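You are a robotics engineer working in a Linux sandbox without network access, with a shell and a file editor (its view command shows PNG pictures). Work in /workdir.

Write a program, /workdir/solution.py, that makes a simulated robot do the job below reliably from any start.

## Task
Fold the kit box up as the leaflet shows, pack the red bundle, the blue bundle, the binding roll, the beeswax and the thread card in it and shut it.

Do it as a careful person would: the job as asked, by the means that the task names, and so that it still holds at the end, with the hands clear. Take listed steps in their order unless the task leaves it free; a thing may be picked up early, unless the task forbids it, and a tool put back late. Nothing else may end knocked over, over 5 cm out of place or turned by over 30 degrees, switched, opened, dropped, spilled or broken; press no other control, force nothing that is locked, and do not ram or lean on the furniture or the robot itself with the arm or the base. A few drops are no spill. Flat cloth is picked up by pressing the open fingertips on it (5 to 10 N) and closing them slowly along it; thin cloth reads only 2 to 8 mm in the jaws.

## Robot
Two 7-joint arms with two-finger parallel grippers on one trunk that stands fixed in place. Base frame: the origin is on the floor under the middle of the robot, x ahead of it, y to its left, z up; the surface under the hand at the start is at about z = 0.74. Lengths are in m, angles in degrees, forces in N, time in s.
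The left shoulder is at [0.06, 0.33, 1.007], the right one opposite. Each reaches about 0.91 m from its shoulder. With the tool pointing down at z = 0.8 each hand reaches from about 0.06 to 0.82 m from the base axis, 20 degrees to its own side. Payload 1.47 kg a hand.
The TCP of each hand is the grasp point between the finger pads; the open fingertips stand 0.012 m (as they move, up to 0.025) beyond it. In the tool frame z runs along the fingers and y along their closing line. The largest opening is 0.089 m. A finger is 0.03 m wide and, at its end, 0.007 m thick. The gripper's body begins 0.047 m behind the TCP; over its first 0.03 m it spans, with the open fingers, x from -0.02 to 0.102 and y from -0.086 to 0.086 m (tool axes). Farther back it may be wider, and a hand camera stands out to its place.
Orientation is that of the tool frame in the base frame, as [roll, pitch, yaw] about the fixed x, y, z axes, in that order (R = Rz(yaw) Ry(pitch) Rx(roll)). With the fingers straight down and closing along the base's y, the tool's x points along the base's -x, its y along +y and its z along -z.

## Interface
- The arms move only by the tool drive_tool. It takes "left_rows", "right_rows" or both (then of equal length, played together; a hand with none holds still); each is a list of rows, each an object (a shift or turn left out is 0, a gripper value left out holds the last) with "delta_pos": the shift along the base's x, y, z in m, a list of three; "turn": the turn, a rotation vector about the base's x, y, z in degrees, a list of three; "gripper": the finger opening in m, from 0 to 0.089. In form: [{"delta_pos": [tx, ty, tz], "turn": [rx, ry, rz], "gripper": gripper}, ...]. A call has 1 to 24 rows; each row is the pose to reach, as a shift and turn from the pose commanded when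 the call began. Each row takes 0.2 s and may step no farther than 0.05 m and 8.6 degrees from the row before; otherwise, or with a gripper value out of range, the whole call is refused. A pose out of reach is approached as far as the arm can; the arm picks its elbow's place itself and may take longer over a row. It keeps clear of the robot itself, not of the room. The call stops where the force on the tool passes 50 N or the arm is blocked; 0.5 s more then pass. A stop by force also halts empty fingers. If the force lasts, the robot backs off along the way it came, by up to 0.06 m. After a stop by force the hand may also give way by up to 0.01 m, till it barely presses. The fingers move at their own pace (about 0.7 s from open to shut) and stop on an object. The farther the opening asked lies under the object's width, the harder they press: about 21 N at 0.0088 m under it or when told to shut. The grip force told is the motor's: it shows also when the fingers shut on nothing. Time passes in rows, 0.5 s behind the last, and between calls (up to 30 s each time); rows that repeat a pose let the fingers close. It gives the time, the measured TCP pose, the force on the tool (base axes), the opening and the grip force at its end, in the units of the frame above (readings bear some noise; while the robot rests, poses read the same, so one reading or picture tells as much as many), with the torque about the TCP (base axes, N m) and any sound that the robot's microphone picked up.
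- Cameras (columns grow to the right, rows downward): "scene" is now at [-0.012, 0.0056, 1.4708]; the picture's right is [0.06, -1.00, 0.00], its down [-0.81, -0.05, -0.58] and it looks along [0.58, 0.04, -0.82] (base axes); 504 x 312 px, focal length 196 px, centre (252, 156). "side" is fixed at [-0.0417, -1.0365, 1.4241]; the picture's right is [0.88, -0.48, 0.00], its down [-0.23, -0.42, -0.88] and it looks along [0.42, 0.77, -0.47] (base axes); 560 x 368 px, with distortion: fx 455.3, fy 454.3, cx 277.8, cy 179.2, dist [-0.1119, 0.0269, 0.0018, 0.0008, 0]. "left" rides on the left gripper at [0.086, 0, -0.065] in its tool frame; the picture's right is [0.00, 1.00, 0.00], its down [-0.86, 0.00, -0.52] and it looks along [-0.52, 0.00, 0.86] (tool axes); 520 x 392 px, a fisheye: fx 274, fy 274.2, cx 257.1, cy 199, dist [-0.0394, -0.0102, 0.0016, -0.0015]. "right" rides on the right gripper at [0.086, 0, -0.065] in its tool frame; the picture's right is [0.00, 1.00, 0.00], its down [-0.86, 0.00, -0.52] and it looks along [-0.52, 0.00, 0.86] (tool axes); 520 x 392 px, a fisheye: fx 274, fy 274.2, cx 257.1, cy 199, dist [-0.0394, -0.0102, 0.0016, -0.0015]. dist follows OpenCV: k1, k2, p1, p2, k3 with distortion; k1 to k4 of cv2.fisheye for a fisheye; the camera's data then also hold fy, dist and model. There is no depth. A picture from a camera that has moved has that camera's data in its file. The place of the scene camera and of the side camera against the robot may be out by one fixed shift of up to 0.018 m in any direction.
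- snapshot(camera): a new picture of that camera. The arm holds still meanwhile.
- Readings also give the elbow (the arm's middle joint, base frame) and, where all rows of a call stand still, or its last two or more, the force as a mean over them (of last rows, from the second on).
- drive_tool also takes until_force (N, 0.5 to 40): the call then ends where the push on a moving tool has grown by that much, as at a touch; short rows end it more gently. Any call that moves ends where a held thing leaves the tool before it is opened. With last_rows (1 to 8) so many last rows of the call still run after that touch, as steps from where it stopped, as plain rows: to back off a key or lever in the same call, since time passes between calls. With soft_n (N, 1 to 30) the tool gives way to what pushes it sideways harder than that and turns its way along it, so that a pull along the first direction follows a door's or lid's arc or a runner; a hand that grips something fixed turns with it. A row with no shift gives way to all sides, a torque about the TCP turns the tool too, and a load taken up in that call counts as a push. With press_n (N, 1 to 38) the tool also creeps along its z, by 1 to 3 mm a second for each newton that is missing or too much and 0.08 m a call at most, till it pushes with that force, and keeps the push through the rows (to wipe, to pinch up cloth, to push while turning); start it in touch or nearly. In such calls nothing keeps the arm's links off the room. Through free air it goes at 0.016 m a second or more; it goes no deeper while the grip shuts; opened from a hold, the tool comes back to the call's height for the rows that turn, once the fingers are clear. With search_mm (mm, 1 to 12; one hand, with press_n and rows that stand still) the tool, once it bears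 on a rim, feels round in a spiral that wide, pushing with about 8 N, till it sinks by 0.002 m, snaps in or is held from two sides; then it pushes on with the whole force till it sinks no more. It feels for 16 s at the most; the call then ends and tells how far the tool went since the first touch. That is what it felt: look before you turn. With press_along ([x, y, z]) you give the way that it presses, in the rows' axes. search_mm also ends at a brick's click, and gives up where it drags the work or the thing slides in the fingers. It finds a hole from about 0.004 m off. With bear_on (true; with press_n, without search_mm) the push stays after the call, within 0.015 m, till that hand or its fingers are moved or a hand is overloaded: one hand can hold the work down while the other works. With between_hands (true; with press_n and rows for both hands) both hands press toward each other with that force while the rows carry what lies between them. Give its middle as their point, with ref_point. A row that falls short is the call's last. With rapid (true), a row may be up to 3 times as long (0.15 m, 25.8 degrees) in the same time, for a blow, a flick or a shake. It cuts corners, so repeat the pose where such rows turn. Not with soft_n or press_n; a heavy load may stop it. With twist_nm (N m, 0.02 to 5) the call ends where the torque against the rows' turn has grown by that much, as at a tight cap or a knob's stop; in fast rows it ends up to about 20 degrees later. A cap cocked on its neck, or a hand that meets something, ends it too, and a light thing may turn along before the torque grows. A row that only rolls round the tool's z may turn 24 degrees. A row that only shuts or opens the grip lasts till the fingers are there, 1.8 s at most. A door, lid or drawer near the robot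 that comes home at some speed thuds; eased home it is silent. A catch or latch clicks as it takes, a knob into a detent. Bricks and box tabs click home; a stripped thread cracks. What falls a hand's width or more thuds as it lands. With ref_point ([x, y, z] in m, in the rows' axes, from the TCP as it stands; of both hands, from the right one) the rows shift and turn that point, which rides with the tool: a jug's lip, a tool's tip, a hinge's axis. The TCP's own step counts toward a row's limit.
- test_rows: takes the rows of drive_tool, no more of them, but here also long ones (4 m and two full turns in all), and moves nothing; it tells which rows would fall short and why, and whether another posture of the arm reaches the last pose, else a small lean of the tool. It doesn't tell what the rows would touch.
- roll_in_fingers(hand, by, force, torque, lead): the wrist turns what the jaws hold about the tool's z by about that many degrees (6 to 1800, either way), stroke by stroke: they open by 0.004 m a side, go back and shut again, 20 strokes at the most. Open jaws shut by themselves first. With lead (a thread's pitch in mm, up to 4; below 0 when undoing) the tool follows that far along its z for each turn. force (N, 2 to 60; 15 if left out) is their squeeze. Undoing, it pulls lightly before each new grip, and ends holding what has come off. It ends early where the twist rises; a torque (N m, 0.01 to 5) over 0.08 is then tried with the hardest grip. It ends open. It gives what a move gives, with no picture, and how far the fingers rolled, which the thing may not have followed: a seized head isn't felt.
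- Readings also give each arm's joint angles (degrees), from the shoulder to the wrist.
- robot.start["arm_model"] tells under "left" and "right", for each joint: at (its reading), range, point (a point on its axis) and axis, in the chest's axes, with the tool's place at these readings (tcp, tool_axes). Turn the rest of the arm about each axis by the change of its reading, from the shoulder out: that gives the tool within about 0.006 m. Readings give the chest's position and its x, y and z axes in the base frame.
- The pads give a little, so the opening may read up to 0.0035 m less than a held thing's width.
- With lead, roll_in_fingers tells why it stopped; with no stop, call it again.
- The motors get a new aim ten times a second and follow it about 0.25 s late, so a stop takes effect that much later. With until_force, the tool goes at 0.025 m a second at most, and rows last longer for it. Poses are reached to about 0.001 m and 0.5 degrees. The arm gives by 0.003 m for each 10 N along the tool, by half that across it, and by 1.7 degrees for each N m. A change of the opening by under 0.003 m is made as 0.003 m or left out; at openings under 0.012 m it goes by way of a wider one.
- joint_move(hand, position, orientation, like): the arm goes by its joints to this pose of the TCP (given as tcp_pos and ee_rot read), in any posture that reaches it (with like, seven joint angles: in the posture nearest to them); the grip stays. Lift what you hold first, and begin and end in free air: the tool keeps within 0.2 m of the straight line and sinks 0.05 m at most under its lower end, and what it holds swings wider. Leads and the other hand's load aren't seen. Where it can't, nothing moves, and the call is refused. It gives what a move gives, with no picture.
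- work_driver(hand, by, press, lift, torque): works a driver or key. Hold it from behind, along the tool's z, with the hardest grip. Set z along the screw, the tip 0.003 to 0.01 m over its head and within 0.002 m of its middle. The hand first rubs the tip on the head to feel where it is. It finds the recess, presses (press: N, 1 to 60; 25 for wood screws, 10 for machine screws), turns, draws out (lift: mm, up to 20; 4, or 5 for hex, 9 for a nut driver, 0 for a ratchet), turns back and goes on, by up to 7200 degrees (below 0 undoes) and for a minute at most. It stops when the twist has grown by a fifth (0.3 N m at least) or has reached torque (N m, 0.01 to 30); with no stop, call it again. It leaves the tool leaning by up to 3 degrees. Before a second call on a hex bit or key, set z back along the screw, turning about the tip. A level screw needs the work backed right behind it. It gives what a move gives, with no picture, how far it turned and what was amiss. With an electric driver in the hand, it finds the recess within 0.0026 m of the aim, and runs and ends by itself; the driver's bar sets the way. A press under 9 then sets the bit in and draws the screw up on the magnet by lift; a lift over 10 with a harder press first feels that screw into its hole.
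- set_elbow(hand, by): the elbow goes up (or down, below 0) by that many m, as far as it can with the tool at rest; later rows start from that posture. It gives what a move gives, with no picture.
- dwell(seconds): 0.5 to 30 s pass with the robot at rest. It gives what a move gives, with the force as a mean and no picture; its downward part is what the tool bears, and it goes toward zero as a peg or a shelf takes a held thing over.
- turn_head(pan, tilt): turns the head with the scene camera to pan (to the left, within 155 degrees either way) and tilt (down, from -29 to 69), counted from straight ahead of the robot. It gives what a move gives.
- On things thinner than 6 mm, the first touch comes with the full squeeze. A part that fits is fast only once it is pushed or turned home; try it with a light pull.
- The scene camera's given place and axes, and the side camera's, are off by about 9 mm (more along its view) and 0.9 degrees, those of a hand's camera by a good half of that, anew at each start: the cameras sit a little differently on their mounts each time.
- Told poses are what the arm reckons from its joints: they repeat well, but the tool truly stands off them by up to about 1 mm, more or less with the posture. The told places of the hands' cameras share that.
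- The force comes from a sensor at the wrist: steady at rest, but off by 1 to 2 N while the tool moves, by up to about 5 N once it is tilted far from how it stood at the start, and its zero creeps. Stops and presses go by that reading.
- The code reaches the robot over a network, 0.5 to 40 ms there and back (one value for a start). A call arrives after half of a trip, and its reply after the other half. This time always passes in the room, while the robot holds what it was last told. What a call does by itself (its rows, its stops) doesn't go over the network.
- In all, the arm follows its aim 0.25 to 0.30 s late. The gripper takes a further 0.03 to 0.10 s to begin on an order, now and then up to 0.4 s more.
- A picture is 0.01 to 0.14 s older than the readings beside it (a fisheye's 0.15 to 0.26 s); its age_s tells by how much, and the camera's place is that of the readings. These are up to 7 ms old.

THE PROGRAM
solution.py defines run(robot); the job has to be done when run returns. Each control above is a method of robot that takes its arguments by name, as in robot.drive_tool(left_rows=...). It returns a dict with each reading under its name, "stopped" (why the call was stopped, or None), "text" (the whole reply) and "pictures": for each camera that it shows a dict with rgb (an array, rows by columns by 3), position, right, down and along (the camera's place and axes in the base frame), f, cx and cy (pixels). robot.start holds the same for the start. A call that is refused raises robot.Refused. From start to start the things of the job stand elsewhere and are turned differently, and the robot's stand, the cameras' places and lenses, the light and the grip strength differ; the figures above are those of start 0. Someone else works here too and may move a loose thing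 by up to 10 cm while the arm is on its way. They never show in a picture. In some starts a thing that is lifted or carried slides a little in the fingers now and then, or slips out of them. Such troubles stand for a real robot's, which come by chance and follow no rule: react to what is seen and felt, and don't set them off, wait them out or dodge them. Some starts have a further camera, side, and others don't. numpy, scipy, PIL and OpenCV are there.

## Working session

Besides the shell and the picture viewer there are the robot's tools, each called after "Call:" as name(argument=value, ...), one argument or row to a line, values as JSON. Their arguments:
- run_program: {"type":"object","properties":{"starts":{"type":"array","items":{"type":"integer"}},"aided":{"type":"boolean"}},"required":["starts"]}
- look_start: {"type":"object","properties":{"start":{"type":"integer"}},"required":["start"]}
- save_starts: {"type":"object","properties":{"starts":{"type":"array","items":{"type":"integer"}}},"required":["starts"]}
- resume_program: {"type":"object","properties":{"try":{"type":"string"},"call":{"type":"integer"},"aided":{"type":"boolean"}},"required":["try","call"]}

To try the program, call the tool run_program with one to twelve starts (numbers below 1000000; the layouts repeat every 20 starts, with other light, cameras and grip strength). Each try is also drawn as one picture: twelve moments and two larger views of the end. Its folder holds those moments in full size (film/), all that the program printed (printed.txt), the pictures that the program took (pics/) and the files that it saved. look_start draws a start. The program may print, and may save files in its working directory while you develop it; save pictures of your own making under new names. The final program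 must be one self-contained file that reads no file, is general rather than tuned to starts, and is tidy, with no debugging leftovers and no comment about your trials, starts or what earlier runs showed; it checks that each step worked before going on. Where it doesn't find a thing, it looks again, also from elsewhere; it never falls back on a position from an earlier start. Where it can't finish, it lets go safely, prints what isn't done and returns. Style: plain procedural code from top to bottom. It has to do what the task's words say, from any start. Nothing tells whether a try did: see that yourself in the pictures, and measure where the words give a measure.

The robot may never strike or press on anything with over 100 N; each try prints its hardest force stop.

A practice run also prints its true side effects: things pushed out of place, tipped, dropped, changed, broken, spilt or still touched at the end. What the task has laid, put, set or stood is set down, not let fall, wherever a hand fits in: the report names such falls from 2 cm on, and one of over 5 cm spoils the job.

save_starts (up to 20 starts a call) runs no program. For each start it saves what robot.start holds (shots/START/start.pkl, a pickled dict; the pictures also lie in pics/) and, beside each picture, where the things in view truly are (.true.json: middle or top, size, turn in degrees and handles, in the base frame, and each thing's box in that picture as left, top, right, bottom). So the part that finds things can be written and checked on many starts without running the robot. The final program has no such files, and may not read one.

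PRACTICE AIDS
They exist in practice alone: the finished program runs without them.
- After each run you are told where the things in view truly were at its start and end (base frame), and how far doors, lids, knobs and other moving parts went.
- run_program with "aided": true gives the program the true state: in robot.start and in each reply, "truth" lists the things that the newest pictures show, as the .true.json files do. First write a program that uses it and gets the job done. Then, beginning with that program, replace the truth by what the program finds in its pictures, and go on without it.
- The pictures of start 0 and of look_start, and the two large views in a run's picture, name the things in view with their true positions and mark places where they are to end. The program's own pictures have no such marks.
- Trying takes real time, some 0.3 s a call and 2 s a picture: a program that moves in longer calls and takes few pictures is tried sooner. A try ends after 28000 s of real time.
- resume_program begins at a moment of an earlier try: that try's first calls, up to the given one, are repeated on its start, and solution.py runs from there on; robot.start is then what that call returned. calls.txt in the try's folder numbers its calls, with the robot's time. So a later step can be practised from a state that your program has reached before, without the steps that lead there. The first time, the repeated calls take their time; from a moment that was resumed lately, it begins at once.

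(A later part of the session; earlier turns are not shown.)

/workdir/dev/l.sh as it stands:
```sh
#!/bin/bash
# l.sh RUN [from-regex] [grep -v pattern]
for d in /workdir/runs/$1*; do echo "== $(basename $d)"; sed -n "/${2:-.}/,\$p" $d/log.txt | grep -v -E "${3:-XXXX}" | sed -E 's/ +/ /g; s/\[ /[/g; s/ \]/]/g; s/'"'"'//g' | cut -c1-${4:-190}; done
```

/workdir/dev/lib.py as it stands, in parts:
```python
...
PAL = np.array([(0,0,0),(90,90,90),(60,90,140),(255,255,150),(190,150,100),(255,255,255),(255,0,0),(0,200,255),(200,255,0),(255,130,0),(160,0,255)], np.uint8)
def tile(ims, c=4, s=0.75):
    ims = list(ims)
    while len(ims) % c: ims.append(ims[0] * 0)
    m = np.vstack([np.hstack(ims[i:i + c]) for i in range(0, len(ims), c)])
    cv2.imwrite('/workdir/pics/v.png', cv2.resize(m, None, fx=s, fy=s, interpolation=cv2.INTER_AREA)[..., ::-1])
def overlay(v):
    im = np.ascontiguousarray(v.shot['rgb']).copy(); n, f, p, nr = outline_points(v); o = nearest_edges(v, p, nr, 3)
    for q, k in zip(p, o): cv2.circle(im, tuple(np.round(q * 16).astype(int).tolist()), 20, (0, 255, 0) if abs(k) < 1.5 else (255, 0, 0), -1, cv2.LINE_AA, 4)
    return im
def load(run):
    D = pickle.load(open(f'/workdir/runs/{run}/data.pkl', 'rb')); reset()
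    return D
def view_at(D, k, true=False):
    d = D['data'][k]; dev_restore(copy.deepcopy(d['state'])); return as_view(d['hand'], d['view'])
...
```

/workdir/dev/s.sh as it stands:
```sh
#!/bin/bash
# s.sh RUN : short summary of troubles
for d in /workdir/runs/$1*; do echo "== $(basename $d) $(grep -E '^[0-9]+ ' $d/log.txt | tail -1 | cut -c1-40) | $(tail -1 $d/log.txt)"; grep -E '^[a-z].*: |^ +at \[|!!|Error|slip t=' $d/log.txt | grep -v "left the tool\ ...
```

```bash
cd /workdir && dev/s.sh 045 220; grep -h elbow runs/045_start41/log.txt | head -30; python3 - <<'E'
import pickle, numpy as np
np.set_printoptions(precision=2, suppress=True, linewidth=200)
for r in ('045_start42','045_start41','045_start56','045_start49'):
    D=pickle.load(open(f'runs/{r}/data.pkl','rb'))
    J=D['joints']
    print(r,len(J))
    for k in sorted(set(j[1] for j in J)):
        a=np.array([j[2] for j in J if j[1]==k]); b=np.array([j[3] for j in J if j[1]==k])
        print(k,'L j1 %4.0f..%4.0f j2 %4.0f..%4.0f j3 %4.0f..%4.0f j5 %4.0f..%4.0f j7 %4.0f..%4.0f'%tuple(x for i in (0,1,2,4,6) for x in (a[:,i].min(),a[:,i].max())),' R j1 %4.0f..%4.0f j2 %4.0f..%4.0f j3 %4.0f..%4.0f j5 %4.0f..%4.0f j7 %4.0f..%4.0f'%tuple(x for i in (0,1,2,4,6) for x in (b[:,i].min(),b[:,i].max())))
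E
```

```text
== 045_start41 7 the near wing t=597.1 real=812 | end 725.5 real=946
 slip t=52.4 l [ 163.2 -441.7 34.7] F [-0.1 0.1 -0.4] 0.038 heard: thud
the far side: the blue bundle slipped out of the fingers
 at [clear_work_room:884, set_aside:872, set_down:847, move:205, follow:182, play:159] 52.4
 !! 604.1 out of reach [right hand out of reach, approached as far as the arm can: row 3 (row 3: joint 1 at its end (1 is at the shoulder); short by 0.021 m and 0.0 degrees)]
 !! 606.0 out of reach [right hand out of reach, approached as far as the arm can: row 1 (row 1: joint 1 at its end (1 is at the shoulder); short by 0.021 m and 1.0 degrees)]
 !! 607.5 out of reach [right hand out of reach, approached as far as the arm can: row 1 (row 1: joint 1 at its end (1 is at the shoulder); short by 0.021 m and 1.0 degrees)]
 !! 609.1 out of reach [right hand out of reach, approached as far as the arm can: row 1 (row 1: joint 1 at its end (1 is at the shoulder); short by 0.021 m and 1.0 degrees)]
the near wing: the hands stopped short (out of reach)
 at [<lambda>:1398, fold_wing:1122, fold_up:1103, hold:1031, bring_both:261, move_both:196] 609.1
 !! 618.2 out of reach [right hand out of reach, approached as far as the arm can: row 1 (row 1: joint 1 at its end (1 is at the shoulder); short by 0.02 m and 0.0 degrees)]
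 !! 619.8 out of reach [right hand out of reach, approached as far as the arm can: row 1 (row 1: joint 1 at its end (1 is at the shoulder); short by 0.014 m and 0.0 degrees)]
 !! 621.4 out of reach [right hand out of reach, approached as far as the arm can: row 1 (row 1: joint 1 at its end (1 is at the shoulder); short by 0.007 m and 0.0 degrees)]
 !! 622.9 out of reach [right hand out of reach, approached as far as the arm can: row 1 (row 1: joint 1 at its end (1 is at the shoulder); short by 0.004 m and 1.0 degrees)]
 !! 652.6 out of reach [right hand out of reach, approached as far as the arm can: row 3 (row 3: joint 1 at its end (1 is at the shoulder); short by 0.021 m and 0.0 degrees)]
 !! 654.2 out of reach [right hand out of reach, approached as far as the arm can: row 1 (row 1: joint 1 at its end (1 is at the shoulder); short by 0.022 m and 0.0 degrees)]
 !! 655.8 out of reach [right hand out of reach, approached as far as the arm can: row 1 (row 1: joint 1 at its end (1 is at the shoulder); short by 0.022 m and 0.0 degrees)]
 !! 657.3 out of reach [right hand out of reach, approached as far as the arm can: row 1 (row 1: joint 1 at its end (1 is at the shoulder); short by 0.021 m and 0.0 degrees)]
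the near wing: the hands stopped short (out of reach)
 at [<lambda>:1398, fold_wing:1122, fold_up:1103, hold:1031, bring_both:261, move_both:196] 657.3
 !! 665.2 out of reach [right hand out of reach, approached as far as the arm can: row 1 (row 1: joint 1 at its end (1 is at the shoulder); short by 0.02 m and 0.0 degrees)]
 !! 666.8 out of reach [right hand out of reach, approached as far as the arm can: row 1 (row 1: joint 1 at its end (1 is at the shoulder); short by 0.01 m and 0.0 degrees)]
 !! 668.4 out of reach [right hand out of reach, approached as far as the arm can: row 1 (row 1: joint 1 at its end (1 is at the shoulder); short by 0.009 m and 1.0 degrees)]
 !! 670.0 out of reach [right hand out of reach, approached as far as the arm can: row 1 (row 1: joint 1 at its end (1 is at the shoulder); short by 0.008 m and 1.0 degrees)]
 !! 686.8 out of reach [right hand out of reach, approached as far as the arm can: row 3 (row 3: joint 1 at its end (1 is at the shoulder); short by 0.02 m and 0.0 degrees)]
 !! 688.4 out of reach [right hand out of reach, approached as far as the arm can: row 1 (row 1: joint 1 at its end (1 is at the shoulder); short by 0.02 m and 0.0 degrees)]
 !! 690.0 out of reach [right hand out of reach, approached as far as the arm can: row 1 (row 1: joint 1 at its end (1 is at the shoulder); short by 0.02 m and 0.0 degrees)]
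 !! 691.5 out of reach [right hand out of reach, approached as far as the arm can: row 1 (row 1: joint 1 at its end (1 is at the shoulder); short by 0.02 m and 1.0 degrees)]
the near wing: the hands stopped short (out of reach)
 at [<lambda>:1398, fold_wing:1122, fold_up:1103, hold:1031, bring_both:261, move_both:196] 691.5
 !! 699.6 out of reach [right hand out of reach, approached as far as the arm can: row 1 (row 1: joint 1 at its end (1 is at the shoulder); short by 0.02 m and 0.0 degrees)]
 !! 701.1 out of reach [right hand out of reach, approached as far as the arm can: row 1 (row 1: joint 1 at its end (1 is at the shoulder); short by 0.015 m and 0.0 degrees)]
 !! 702.7 out of reach [right hand out of reach, approached as far as the arm can: row 1 (row 1: joint 1 at its end (1 is at the shoulder); short by 0.012 m and 0.0 degrees)]
 !! 704.2 out of reach [right hand out of reach, approached as far as the arm can: row 1 (row 1: joint 1 at its end (1 is at the shoulder); short by 0.009 m and 1.0 degrees)]
 !! 720.0 out of reach [right hand out of reach, approached as far as the arm can: row 3 (row 3: joint 1 at its end (1 is at the shoulder); short by 0.018 m and 0.0 degrees)]
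 !! 722.4 out of reach [right hand out of reach, approached as far as the arm can: row 1 (row 1: joint 1 at its end (1 is at the shoulder); short by 0.018 m and 0.0 degrees)]
 !! 723.9 out of reach [right hand out of reach, approached as far as the arm can: row 1 (row 1: joint 1 at its end (1 is at the shoulder); short by 0.018 m and 0.0 degrees)]
 !! 725.5 out of reach [right hand out of reach, approached as far as the arm can: row 1 (row 1: joint 1 at its end (1 is at the shoulder); short by 0.018 m and 0.0 degrees)]
the near wing: the hands stopped short (out of reach)
 at [<lambda>:1398, fold_wing:1122, fold_up:1103, hold:1031, bring_both:261, move_both:196] 725.5
== 045_start42 15 shutting the lid t=890.9 real=1192 | end 957.1 real=1300
== 045_start49 11 packing the blue bundle t=745.3 real= | end 962.9 real=1267
packing the blue bundle: the box does not lie as expected
 at [<lambda>:1401, pack:1329, locate:948] 762.5
packing the blue bundle: the box does not lie as expected
 at [<lambda>:1401, pack:1329, locate:948] 812.5
packing the blue bundle: the box does not lie as expected
 at [<lambda>:1401, pack:1329, locate:948] 863.1
packing the blue bundle: the box does not lie as expected
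 at [<lambda>:1401, pack:1329, locate:948] 913.8
 slip t=962.9 l [ 24.5 194. 119.8] F [ 0.3 -0. -0.1] 0.0381 heard: thud
packing the blue bundle: the blue bundle slipped out of the fingers
 at [<lambda>:1401, pack:1328, travel:721, move:205, follow:182, play:159] 962.9
== 045_start56 5 the front wall t=340.5 real=459 | end 470.1 real=677
 !! 395.7 out of reach [right hand out of reach, approached as far as the arm can: row 4 (row 4: joint 1 at its end (1 is at the shoulder); short by 0.007 m and 1.0 degrees)]
 !! 397.6 out of reach [right hand out of reach, approached as far as the arm can: row 1 (row 1: joint 1 at its end (1 is at the shoulder); short by 0.006 m and 1.0 degrees)]
 !! 399.3 out of reach [right hand out of reach, approached as far as the arm can: row 1 (row 1: joint 1 at its end (1 is at the shoulder); short by 0.006 m and 1.0 degrees)]
 !! 401.0 out of reach [right hand out of reach, approached as far as the arm can: row 1 (row 1: joint 1 at its end (1 is at the shoulder); short by 0.007 m and 1.0 degrees)]
the front wall: the right hand stopped short (out of reach)
 at [roll_front:1194, travel:721, move:207] 401.0
the front wall: the box is lost from sight
 at [take_stock:980, recognise_box:960] 424.0
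the front wall: the box is lost from sight
 at [take_stock:980, recognise_box:960] 440.5
the front wall: the box is lost from sight
 at [take_stock:980, recognise_box:960] 455.2
the front wall: the box is lost from sight
 at [take_stock:980, recognise_box:960] 470.1
   elbow right 0.126 [ 104.4   33.  -135.7] -> [122.3, 26.3, -148.9]
   elbow right 0.033 [ 138.5    9.8 -137.4] -> [138.5, 9.8, -137.4]
   elbow right -0.076 [ 161.   -46.  -138.2] -> [151.1, -56.5, -116.0]
   elbow left 0.042 [-36.  -23.8  16.8] -> [-36.0, -23.8, 16.9]
   elbow right 0.068 [ 145.9   17.  -127.5] -> [162.6, 12.8, -142.7]
   elbow right -0.066 [ 162.2  -14.9 -121.9] -> [145.7, -33.6, -102.3]
   elbow right -0.183 [175.3 -75.3 -94.2] -> [175.1, -79.3, -89.1]
   elbow right -0.185 [175.1 -79.2 -89.2] -> [175.1, -79.3, -89.2]
   elbow right -0.184 [175.2 -79.3 -89.2] -> [175.2, -79.3, -89.2]
   elbow right -0.183 [175.3 -78.4 -88.8] -> [175.3, -78.4, -88.8]
   elbow right -0.18 [175.5 -76.7 -90.1] -> [175.4, -76.7, -90.1]
   elbow right -0.18 [175.5 -76.1 -89.8] -> [175.5, -76.2, -89.8]
   elbow right -0.18 [175.5 -77.4 -91.5] -> [175.3, -78.8, -89.7]
   elbow right -0.182 [175.3 -78.7 -89.7] -> [175.3, -78.7, -89.7]
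   elbow right -0.181 [175.5 -78.7 -89.8] -> [175.5, -78.7, -89.8]
   elbow right -0.178 [175.9 -77.9 -89.4] -> [175.9, -77.9, -89.4]
   elbow right -0.18 [175.4 -77.2 -88.8] -> [175.4, -77.2, -88.8]
   elbow right -0.178 [175.2 -75.5 -90.9] -> [175.3, -76.4, -89.8]
   elbow right -0.181 [175.6 -77.1 -92. ] -> [175.4, -78.7, -89.9]
   elbow right -0.183 [175.4 -78.7 -89.9] -> [175.4, -78.7, -89.9]
   elbow right -0.183 [175.3 -78.7 -89.9] -> [175.2, -78.6, -89.9]
   elbow right -0.181 [175.2 -77.8 -89.4] -> [175.4, -77.9, -89.5]
   elbow right -0.18 [175.4 -77.4 -89.2] -> [175.4, -77.5, -89.2]
   elbow right -0.179 [175.4 -77.1 -89.1] -> [175.4, -77.1, -89.1]
   elbow right -0.182 [175.3 -78.2 -90.6] -> [175.3, -80.3, -87.8]
   elbow right -0.181 [175.6 -77.4 -91.7] -> [175.6, -77.4, -91.7]
   elbow right -0.181 [175.6 -77.4 -91.7] -> [175.5, -79.0, -89.6]
045_start42 369
0 L j1   52..  83 j2  -11..  40 j3  -75.. -48 j5  -13..  48 j7  -95..  69  R j1   52..  69 j2  -13..  48 j3  -72.. -45 j5  -14..  51 j7  -92..  66
1 L j1   22..  62 j2   -1..  61 j3  -58..   1 j5    6..  38 j7 -110.. -61  R j1   24..  64 j2  -20..  40 j3  -42.. -11 j5   -5..  36 j7 -119..   7
2 L j1   10..  27 j2   -2..  39 j3   -6..   6 j5    5..  25 j7  -95.. -59  R j1   32..  65 j2  -20..  30 j3  -45..  -3 j5  -17..   9 j7  -49..   8
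3 L j1    6..  21 j2   -1..  24 j3   -5..  12 j5    2..  36 j7 -106.. -56  R j1   11..  67 j2  -15..  65 j3  -29..  -6 j5  -11..  22 j7  -86..   1
4 L j1   -7..  14 j2  -10..  50 j3   -3..  29 j5  -26..  15 j7  -97.. -41  R j1   -3..  28 j2  -15..  35 j3  -12..   7 j5    7..  27 j7  -90..   1
5 L j1  -16..  18 j2   -1..  29 j3   -0..  15 j5   -8..  30 j7  -72..  19  R j1    6..  68 j2  -19..  36 j3  -51..  16 j5  -33..  22 j7  -87..   7
6 L j1    7..  39 j2    0..  41 j3    7..  20 j5  -16..   7 j7  -71.. -30  R j1    8..  25 j2  -14..  59 j3  -27..  -4 j5    4..  18 j7  -97..  -1
7 L j1   -2..  27 j2   -0..  68 j3   19..  28 j5   -4..   8 j7  -72.. -51  R j1    9..  34 j2  -15..  13 j3  -26..  -1 j5  -44..   9 j7  -81..   0
8 L j1   -6..  19 j2   -0..  45 j3   24..  32 j5   -6..  11 j7  -72.. -53  R j1   -2..  23 j2  -15..  25 j3  -19..  -0 j5    3..  33 j7  -25..   2
9 L j1   -8..  10 j2   -4..  27 j3   16..  24 j5   -2..  13 j7  -72..  18  R j1    1..  47 j2  -19..  48 j3  -29..  -0 j5  -27..   7 j7  -15..  39
10 L j1   -8..  12 j2    8..  41 j3    0..  23 j5  -18..   0 j7  -63.. -11  R j1   12..  12 j2  -26.. -26 j3  -28.. -28 j5  -12.. -12 j7   -9..  -9
11 L j1  -20..  18 j2   14..  34 j3   -0..  24 j5  -11..   0 j7  -53..  39  R j1   12..  12 j2  -26.. -26 j3  -28.. -28 j5  -12.. -12 j7   -9..  -9
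12 L j1   -5..  16 j2  -23..   8 j3  -14..  16 j5   -6..  -3 j7  -16..  34  R j1   12..  40 j2  -26..  38 j3  -28..   1 j5  -12..  18 j7  -54..  -8
13 L j1   -5..  -5 j2  -23.. -23 j3  -14.. -14 j5   -6..  -6 j7  -16.. -16  R j1    1..  48 j2   10..  65 j3  -24..   2 j5   -1..  26 j7  -52..  38
14 L j1   -5..  -5 j2  -23.. -23 j3  -14.. -14 j5   -6..  -6 j7  -16.. -16  R j1   22..  52 j2   -9..  47 j3  -36..  -6 j5   -6..  18 j7  -49..  37
15 L j1   -5..  23 j2  -23..  21 j3  -14..  11 j5   -6..  49 j7  -72.. -16  R j1   13..  56 j2  -19..  34 j3  -50..  -6 j5   -8..  63 j7  -47..  10
045_start41 318
0 L j1   12..  28 j2  -14..  -6 j3  -28..   8 j5   -6..   7 j7 -100..  95  R j1   59..  81 j2  -16..  54 j3  -73.. -48 j5  -17..  57 j7  -86..  74
1 L j1  -19..  36 j2  -31..  28 j3  -26..  20 j5  -15..  16 j7 -101..  18  R j1   64.. 168 j2  -78..  43 j3 -149.. -56 j5  -76..  40 j7  -91..  61
2 L j1  -23..  37 j2  -28..  30 j3  -15..  36 j5  -47..   7 j7  -47..   4  R j1  110.. 147 j2  -71.. -46 j3 -123.. -72 j5  -57.. -44 j7  -47..  28
3 L j1  -24..  33 j2  -28..  56 j3    0..  27 j5  -27..  19 j7  -79..  -1  R j1   95.. 138 j2  -64.. -40 j3 -105.. -71 j5  -66.. -40 j7  -48.. -22
4 L j1  -36..   8 j2  -30..  32 j3   17..  39 j5    6..  26 j7  -86..  -2  R j1   84.. 151 j2  -62.. -32 j3 -117.. -66 j5  -71.. -33 j7  -58..  -8
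5 L j1  -22..  52 j2  -26..  34 j3  -32..  46 j5  -53..  20 j7  -83..   9  R j1   76.. 154 j2  -40..  17 j3 -136.. -78 j5  -40..  22 j7  -82..  42
6 L j1    8..  28 j2  -26..  44 j3  -26..  -7 j5   -1..  10 j7  -91..   2  R j1  113.. 176 j2  -63.. -15 j3 -122.. -71 j5  -89.. -24 j7  -31..  14
7 L j1   17..  35 j2  -28..  20 j3  -31..  -2 j5   -9..  19 j7 -100.. -59  R j1  110.. 176 j2  -79.. -63 j3  -98.. -63 j5  -82.. -46 j7  -41.. -16
045_start56 190
0 L j1    7..  32 j2  -23..   4 j3  -27..  26 j5   -6..  16 j7 -100.. 101  R j1   32..  68 j2  -27..   1 j3  -53.. -10 j5  -18..   8 j7  -76.. 103
1 L j1    1..  33 j2  -35..  34 j3  -15..  16 j5   -5..  15 j7  -95..  32  R j1   24.. 141 j2  -61..  23 j3 -122.. -15 j5  -36..  41 j7  -69..  27
2 L j1    7..  26 j2  -24..  21 j3  -17..  15 j5    0..  30 j7  -99.. -54  R j1   40.. 138 j2  -70..  24 j3 -120.. -25 j5  -45..  19 j7  -63..  39
3 L j1   11..  22 j2  -24..   8 j3  -10..  21 j5    7..  50 j7 -110.. -53  R j1   50.. 171 j2  -78.. -38 j3 -118.. -49 j5  -81.. -44 j7  -38..  46
4 L j1   -5..  58 j2  -39..  29 j3  -30..  32 j5  -16..  17 j7  -98.. -35  R j1   47.. 146 j2  -73.. -44 j3 -105.. -48 j5  -77.. -43 j7  -22..  42
5 L j1   13..  66 j2  -18..  12 j3  -66.. -14 j5  -16..  51 j7  -93..  26  R j1  115.. 175 j2  -81.. -57 j3 -109.. -55 j5  -99.. -56 j7  -35..  21
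045_start49 407
0 L j1   47..  64 j2  -14..  13 j3  -64.. -28 j5  -15..  23 j7  -93.. 100  R j1   19..  28 j2   -8..   1 j3  -14..   6 j5   -5..   8 j7  -83.. 103
1 L j1   36.. 170 j2  -62.. -11 j3 -127.. -33 j5  -53..  -3 j7  -67..  24  R j1  -29..  34 j2  -34..  46 j3  -12..  30 j5  -27..  22 j7  -92..  28
2 L j1   85.. 148 j2  -49..  21 j3 -122.. -61 j5  -29..  28 j7  -82.. -47  R j1  -13..  28 j2  -32..  31 j3   -7..  51 j5  -53..  12 j7  -52..   5
3 L j1   69.. 146 j2  -26..  14 j3 -128.. -39 j5   -8..  18 j7  -88.. -53  R j1  -38..  25 j2  -33..  53 j3    8..  40 j5  -29..  27 j7  -81..  -6
4 L j1   27..  58 j2  -21..  40 j3  -61..   1 j5  -26..  24 j7  -90.. -35  R j1  -48..   2 j2  -31..  32 j3   22..  44 j5   -0..  26 j7  -88..  -3
5 L j1   12..  61 j2  -14..  22 j3  -31.. -12 j5   -3..  51 j7  -69..  17  R j1   -9..  55 j2  -29..  31 j3  -36..  38 j5  -52..  25 j7  -88..  10
6 L j1   52..  68 j2  -13..  36 j3  -30.. -12 j5   -1..  17 j7  -68.. -41  R j1   11..  33 j2  -28..  42 j3  -30.. -13 j5   -4..  14 j7  -94..   1
7 L j1   45..  59 j2  -13..  54 j3  -27.. -13 j5   -1..  40 j7  -76.. -52  R j1    6..  39 j2  -30..   6 j3  -26..  -0 j5  -70..   6 j7  -76..   2
8 L j1   44..  54 j2  -12..  36 j3  -21..  -8 j5    1..  41 j7  -79.. -53  R j1   -9..  16 j2  -28..  15 j3  -18..   7 j5   -0..  34 j7  -28..   5
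9 L j1   32..  56 j2  -16..  19 j3  -25.. -14 j5   -2..  34 j7  -66..  21  R j1   -6..  39 j2  -32..  36 j3  -26..  17 j5  -31..   4 j7  -16..  50
10 L j1   31..  57 j2  -35..  33 j3  -52.. -23 j5  -24..  19 j7  -78.. -57  R j1    4..   4 j2  -24.. -24 j3  -21.. -21 j5   -9..  -9 j7  -13.. -13
11 L j1   20..  55 j2   -8..  25 j3  -45.. -10 j5   -8..  24 j7 -100..  37  R j1    4..  35 j2  -25..   1 j3  -24..  -8 j5  -10..   8 j7  -83.. -12
```

```bash
cd /workdir && python3 - <<'E'
import pickle, numpy as np
np.set_printoptions(precision=4, suppress=True, linewidth=200)
S=pickle.load(open('shots/0/start.pkl','rb'))
for h in ('left','right'):
    m=S['arm_model'][h]
    print(h, type(m), m.keys() if isinstance(m,dict) else len(m))
    for k,v in m.items(): print(' ',k, np.array(v) if not isinstance(v,(str,dict)) else v)
E
```

```text
left <class 'dict'> dict_keys(['at', 'range', 'point', 'axis', 'slides', 'tcp', 'tool_axes'])
  at [  85.06  -31.94  -60.99  119.32  -28.23   78.87 -145.89]
  range [[-175.  175.]
 [-116.  118.]
 [-175.  175.]
 [  -3.  181.]
 [-175.  175.]
 [ -95.  178.]
 [-175.  175.]]
  point [[0.06   0.33   0.    ]
 [0.06   0.33   0.    ]
 [0.0467 0.4844 0.2486]
 [0.0943 0.4669 0.2621]
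 [0.404  0.3014 0.2635]
 [0.404  0.3014 0.2635]
 [0.4671 0.2589 0.1666]]
  axis [[ 0.      0.     -1.    ]
 [ 0.9963  0.0861  0.    ]
 [ 0.0456 -0.5271 -0.8486]
 [ 0.4193  0.7811 -0.4627]
 [-0.8129  0.55    0.1918]
 [ 0.5607  0.828   0.0017]
 [-0.002  -0.0007  1.    ]]
  slides [False False False False False False False]
  tcp [0.4674 0.259  0.0168]
  tool_axes [[-1.     -0.0001 -0.002 ]
 [-0.0001  1.      0.0007]
 [ 0.002   0.0007 -1.    ]]
right <class 'dict'> dict_keys(['at', 'range', 'point', 'axis', 'slides', 'tcp', 'tool_axes'])
  at [  48.23  -18.33  -11.06  116.31   -3.48   81.66 -141.73]
  range [[-175.  175.]
 [-116.  118.]
 [-175.  175.]
 [  -3.  181.]
 [-175.  175.]
 [ -95.  178.]
 [-175.  175.]]
  point [[ 0.06   -0.33    0.    ]
 [ 0.06   -0.33    0.    ]
 [-0.0014 -0.3987  0.2781]
 [ 0.0387 -0.3689  0.2943]
 [ 0.3167 -0.1561  0.3215]
 [ 0.3167 -0.1561  0.3215]
 [ 0.3764 -0.109   0.2246]]
  axis [[ 0.      0.      1.    ]
 [-0.7458  0.6662  0.    ]
 [-0.2095 -0.2345  0.9493]
 [-0.6106  0.7896  0.0603]
 [ 0.7775  0.6122 -0.1441]
 [-0.6186  0.7857  0.0003]
 [ 0.0005  0.0008 -1.    ]]
  slides [False False False False False False False]
  tcp [ 0.3765 -0.1089  0.0748]
  tool_axes [[-1.      0.001  -0.0005]
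 [ 0.001   1.      0.0008]
 [ 0.0005  0.0008 -1.    ]]
```

```bash
cd /workdir && cat > dev/arm.py <<'E'
import pickle, numpy as np
from scipy.spatial.transform import Rotation as R
from scipy.optimize import least_squares
np.set_printoptions(precision=3, suppress=True, linewidth=200)
M=pickle.load(open('/workdir/shots/0/start.pkl','rb'))['arm_model']
def fk(h,q):
    m=M[h]; Rm=np.eye(3); t=np.zeros(3)
    for a,p,ax,qq in zip(m['at'],m['point'],m['axis'],q):
        r=R.from_rotvec(np.array(ax)*(qq-a),degrees=True).as_matrix(); p=np.array(p)
        t=t+Rm@(p-r@p); Rm=Rm@r
    return Rm@np.array(m['tcp'])+t+[0,0,1.007], Rm@np.array(m['tool_axes']).T
def ik(h,p,A,like):
    def res(q):
        p1,A1=fk(h,q); return np.r_[(p1-p)*1e4,R.from_matrix(A1@A.T).as_rotvec(degrees=True)*100,q-like]
    return least_squares(res,like).x
OUT={'left':1,'right':-1}
def canon(h,q):
    p,A=fk(h,q); az=np.degrees(np.arctan2(p[1]-0.33*OUT[h],p[0]-0.06)); hd=np.degrees(np.arctan2(A[1,0],A[0,0]))
    j7=OUT[h]*((hd-az+180)%360-180)
    return np.array([-OUT[h]*az,15,0,q[3],0,q[5],j7])
E
python3 - <<'E'
exec(open('/workdir/dev/arm.py').read())
for r in ('045_start42','045_start41','045_start49'):
    J=pickle.load(open(f'/workdir/runs/{r}/data.pkl','rb'))['joints']
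    n=0
    for j in J[:130]:
        for h,a in zip(('left','right'),j[2:]):
            q=a[:7]
            if abs(q[2])>35 and a[12]>0.85:
                n+=1
                if n%5: continue
                p,A=fk(h,q); like=canon(h,q); q1=ik(h,p,A,like)
                dev=np.array([ (lambda f:f[0]+0.025*f[1][:,2])(fk(h,q+(q1-q)*s))-p-0.025*A[:,2] for s in np.linspace(0,1,11)])
                print(r[-2:],j[0],h[0],q.round(),'->',q1.round(),'dev',dev[np.linalg.norm(dev,axis=1).argmax()], 'err', round(np.linalg.norm(p-a[10:13]),3))
E
```

```text
42 10.5 l [ 62.  18. -48. 114.  21.  55. -86.] -> [ 18.  12.   0. 114.   5.  52. -74.] dev [-0.005  0.002 -0.014] err 0.0
42 20.6 r [ 62.  37. -62.  92.  37.  73.  -6.] -> [15. 22.  1. 94.  4. 64. 14.] dev [-0.012 -0.013 -0.04 ] err 0.001
42 33.6 l [ 51.   8. -58. 126.  16.  50. -93.] -> [ -5.   5.  -0. 127.   6.  48. -86.] dev [-0.003 -0.001 -0.009] err 0.001
42 55.7 r [  41.   13.  -41.  120.   17.   52. -102.] -> [  2.  10.   0. 120.   6.  50. -94.] dev [-0.003 -0.    -0.007] err 0.0
42 127.0 r [ 24. -19. -38. 139.  -4.  48. -11.] -> [-11. -15.  -5. 139.  10.  48. -22.] dev [ 0.    -0.001  0.006] err 0.0
41 21.8 r [ 67.  45. -64.  83.  44.  77.  -0.] -> [23. 28.  1. 86.  4. 65. 22.] dev [-0.011 -0.022 -0.048] err 0.001
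41 40.2 r [ 122.   26. -149.  130.   14.   73.  -33.] -> [-21. -22.   0. 131.  -0.  71. -21.] dev [-0.031  0.018 -0.136] err 0.0
41 48.8 r [ 122.   26. -149.  130.   14.   73.  -33.] -> [-21. -22.   0. 131.  -0.  71. -21.] dev [-0.031  0.018 -0.136] err 0.0
41 54.9 r [ 122.   26. -149.  130.   14.   73.  -33.] -> [-21. -22.   0. 131.  -0.  71. -21.] dev [-0.031  0.018 -0.136] err 0.0
41 64.7 r [ 138.   10. -137.  115.    4.   72.  -90.] -> [  3.  -7.   1. 115.  -3.  72. -85.] dev [-0.005  0.    -0.058] err 0.0
41 76.5 r [ 145.   -1. -120.  108.    7.   68.  -68.] -> [ 26.   0.  -1. 108.   8.  68. -68.] dev [ 0.    -0.     0.004] err 0.0
41 91.5 r [ 148.  -34. -143.   89.  -22.   64.   14.] -> [-3. 29. -0. 90. -0. 61.  0.] dev [-0.013 -0.004  0.314] err 0.001
41 112.7 r [ 145.  -59. -110.   74.  -54.   82.   26.] -> [ 4. 37.  0. 77.  0. 66. -0.] dev [-0.087 -0.02   0.463] err 0.001
41 150.6 r [ 97. -58. -71. 129. -51.  79. -38.] -> [ 10. -11.  -2. 133.   5.  56. -82.] dev [-0.013 -0.019  0.105] err 0.001
41 175.4 r [ 160.  -64. -102.   78.  -62.   85.  -38.] -> [ 24.  35.  -0.  82.  -0.  63. -67.] dev [-0.069 -0.053  0.454] err 0.0
41 220.8 r [ 168.  -68. -104.   61.  -52.  101.  -43.] -> [ 22.  44.   1.  65.   5.  86. -69.] dev [-0.101 -0.061  0.505] err 0.001
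41 235.9 r [139. -55. -88. 103. -52.  78. -31.] -> [ 25.  12.   0. 107.   6.  59. -69.] dev [-0.022 -0.035  0.231] err 0.001
41 252.0 r [ 132.  -54. -117.   74.  -48.   79.   24.] -> [-10.  37.  -0.  77.  -0.  66.   0.] dev [-0.079  0.004  0.45 ] err 0.001
41 268.6 l [ 22.  14.  36. 117. -10.  52. -27.] -> [ 56.  11.   0. 118.   1.  51. -34.] dev [-0.001  0.002 -0.006] err 0.001
49 34.7 l [ 37. -34. -46. 130. -25.  77.   2.] -> [-21. -22.  -0. 131.   0.  71. -21.] dev [-0.006  0.     0.023] err 0.001
49 43.8 l [ 37. -34. -46. 130. -25.  77.   2.] -> [-21. -22.  -0. 131.   0.  71. -21.] dev [-0.006  0.     0.023] err 0.001
49 49.6 l [ 36. -34. -46. 130. -25.  77.   2.] -> [-21. -22.  -0. 131.   0.  71. -21.] dev [-0.006  0.     0.023] err 0.001
49 58.1 l [ 36. -34. -46. 130. -25.  77.   2.] -> [-21. -22.  -0. 131.   0.  71. -21.] dev [-0.006  0.     0.023] err 0.0
49 66.9 l [ 36. -34. -46. 130. -25.  77.   2.] -> [-21. -22.  -0. 131.   0.  71. -21.] dev [-0.006  0.     0.023] err 0.001
49 74.6 l [ 36. -34. -46. 130. -25.  77.   2.] -> [-21. -22.  -0. 131.   0.  71. -21.] dev [-0.006  0.     0.023] err 0.001
49 95.7 l [ 94. -30. -76. 127. -28.  63. -58.] -> [ 12.  -6.  -2. 128.   6.  57. -84.] dev [0.004 0.009 0.061] err 0.0
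49 108.5 l [ 164.  -49. -120.   84.  -43.   72.  -42.] -> [ 24.  32.   0.  86.   0.  61. -66.] dev [-0.032  0.029  0.391] err 0.001
49 150.3 l [ 96. -34. -65. 134. -29.  62. -41.] -> [ 26. -13.  -2. 135.   6.  55. -69.] dev [0.003 0.007 0.044] err 0.0
49 164.7 l [ 140.  -40. -109.  110.  -19.   62.  -52.] -> [ 17.  17.   2. 110.  22.  63. -81.] dev [0.026 0.029 0.201] err 0.001
49 173.7 r [  9.  14.  51. 120. -14.  52. -24.] -> [ 57.   9.   0. 120.   0.  51. -34.] dev [-0.002 -0.004 -0.011] err 0.001
49 213.8 l [ 90. -27. -61. 134. -22.  59. -47.] -> [ 26. -12.  -2. 135.   6.  55. -69.] dev [0.003 0.004 0.03 ] err 0.0
49 270.1 l [110.  -8. -90. 136.  18.  38. -82.] -> [ 22.   0.  -3. 135.  29.  40. -91.] dev [0.007 0.001 0.02 ] err 0.001
49 278.4 l [ 77.  -1. -39. 123.   5.  54. -53.] -> [ 39.  -1.  -1. 123.   6.  54. -53.] dev [ 0. -0.  0.] err 0.001
49 288.9 l [ 58.  -8. -50. 137.  -9.  48. -73.] -> [  8.  -5.   0. 138.  -0.  48. -80.] dev [0.002 0.001 0.006] err 0.001
49 297.8 l [ 58.  -8. -50. 137.  -9.  48. -73.] -> [  7.  -5.   0. 138.  -0.  48. -80.] dev [0.002 0.001 0.006] err 0.0
```

```bash
cd /workdir && dev/l.sh 045_start49 '^10 pack' 'XXXX' 170 | head -40
```

```text
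== 045_start49
10 packing the red bundle t=712.2 real=997
 spot#77 red bundle 1.69 [0.384 0.392] err [-1. 2.4] 0 
 gripped t=728.5 l [-82.9 319.4 5.3] F [-0. 0.1 -0.] 0.048 
 elbow left 0.04 [56.8 21.6 -27.3] -> [56.8, 21.4, -27.2]
 fit#78 103/1 1.04px at [0.477 0.077] 1.9 err [1.6 2.7] -1.1 
 set t=740.8 l [42.1 -40.5 6.2] F [-0.1 0.2 1.1] 0.048 
 spot#79 red bundle 1.61 [0.52 0.038] err [-0.4 2.7] 0 
 lies off slot [-0. -2.2] 0.752
11 packing the blue bundle t=745.3 real=1033
 spot#80 blue bundle 1.79 [0.535 0.393] err [-1. 2.] 0 
 gripped t=756.9 l [69.3 314.2 4.7] F [0.1 -0. -0.1] 0.048 
 fit#81 95/18 0.76px at [0.477 0.077] 2.2 err [1.6 2.7] 0.2 
packing the blue bundle: the box does not lie as expected
 at [<lambda>:1401, pack:1329, locate:948] 762.5
 set t=771.6 l [60.7 322.6 10.2] F [-0.3 0.1 0.5] 0.048 
 fit#85 385/10 0.73px at [0.478 0.075] 1.9 err [2.6 1.] -0.1 fw=90(89) bw=34(32) l=-0(2) f=55(60) fs=94(89) fw=91(87) 
 spot#85 blue bundle 1.80 [0.529 0.403] err [0. 1.] 0 
 spot#85 binding roll 1.79 [0.488 -0.364] err [-1. 1.] 5 
 spot#85 beeswax 1.80 [0.693 -0.267] err [0. -2.] -1 
 spot#85 thread card 1.72 [0.706 -0.168] err [-4. 1.] 0 
 spot#86 blue bundle 1.75 [0.526 0.403] err [-3. 1.] 0 
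 gripped t=807.0 l [59.1 325.7 5.] F [-0. -0.2 -0.3] 0.048 
 fit#87 105/14 0.50px at [0.476 0.076] 2.4 err [1.3 1.6] 0.4 
packing the blue bundle: the box does not lie as expected
 at [<lambda>:1401, pack:1329, locate:948] 812.5
 set t=822.1 l [59.5 324.5 2.3] F [0.2 0.3 0.6] 0.048 
 fit#91 398/9 0.71px at [0.477 0.075] 1.9 err [2.5 0.9] -0.1 fw=90(89) bw=34(32) l=-0(2) f=54(60) fs=94(89) fw=91(87) 
 spot#91 blue bundle 1.79 [0.529 0.404] err [0. 2.] 1 
 spot#91 binding roll 1.79 [0.488 -0.364] err [-1. 1.] 5 
 spot#91 beeswax 1.80 [0.692 -0.267] err [-1. -2.] -1 
 spot#91 thread card 1.70 [0.706 -0.168] err [-4. 1.] 0 
 spot#92 blue bundle 1.77 [0.526 0.403] err [-3. 1.] 1 
 gripped t=857.5 l [59.1 326.7 5.4] F [0.3 -0.2 -0.3] 0.048 
 fit#93 98/19 0.51px at [0.476 0.076] 2.3 err [1.1 1.6] 0.3 
packing the blue bundle: the box does not lie as expected
 at [<lambda>:1401, pack:1329, locate:948] 863.1
 set t=872.7 l [60.3 324.1 1.9] F [0.6 0. 0.9] 0.048 
 fit#97 381/10 0.73px at [0.478 0.075] 1.9 err [2.6 1.1] -0.1 fw=90(89) bw=34(32) l=-1(2) f=55(60) fs=93(89) fw=91(87) 
 spot#97 blue bundle 1.81 [0.53 0.403] err [0. 2.] 0 
```

```bash
cd /workdir && python3 - <<'E'
exec(open('dev/lib.py').read())
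D=load('045_start49')
ims=[]
for k in (78,81):
    v=view_at(D,k); ims+= [overlay(v), PAL[v.colour]]
tile(ims,2,1.0)
E
```

```text
(no output)
```

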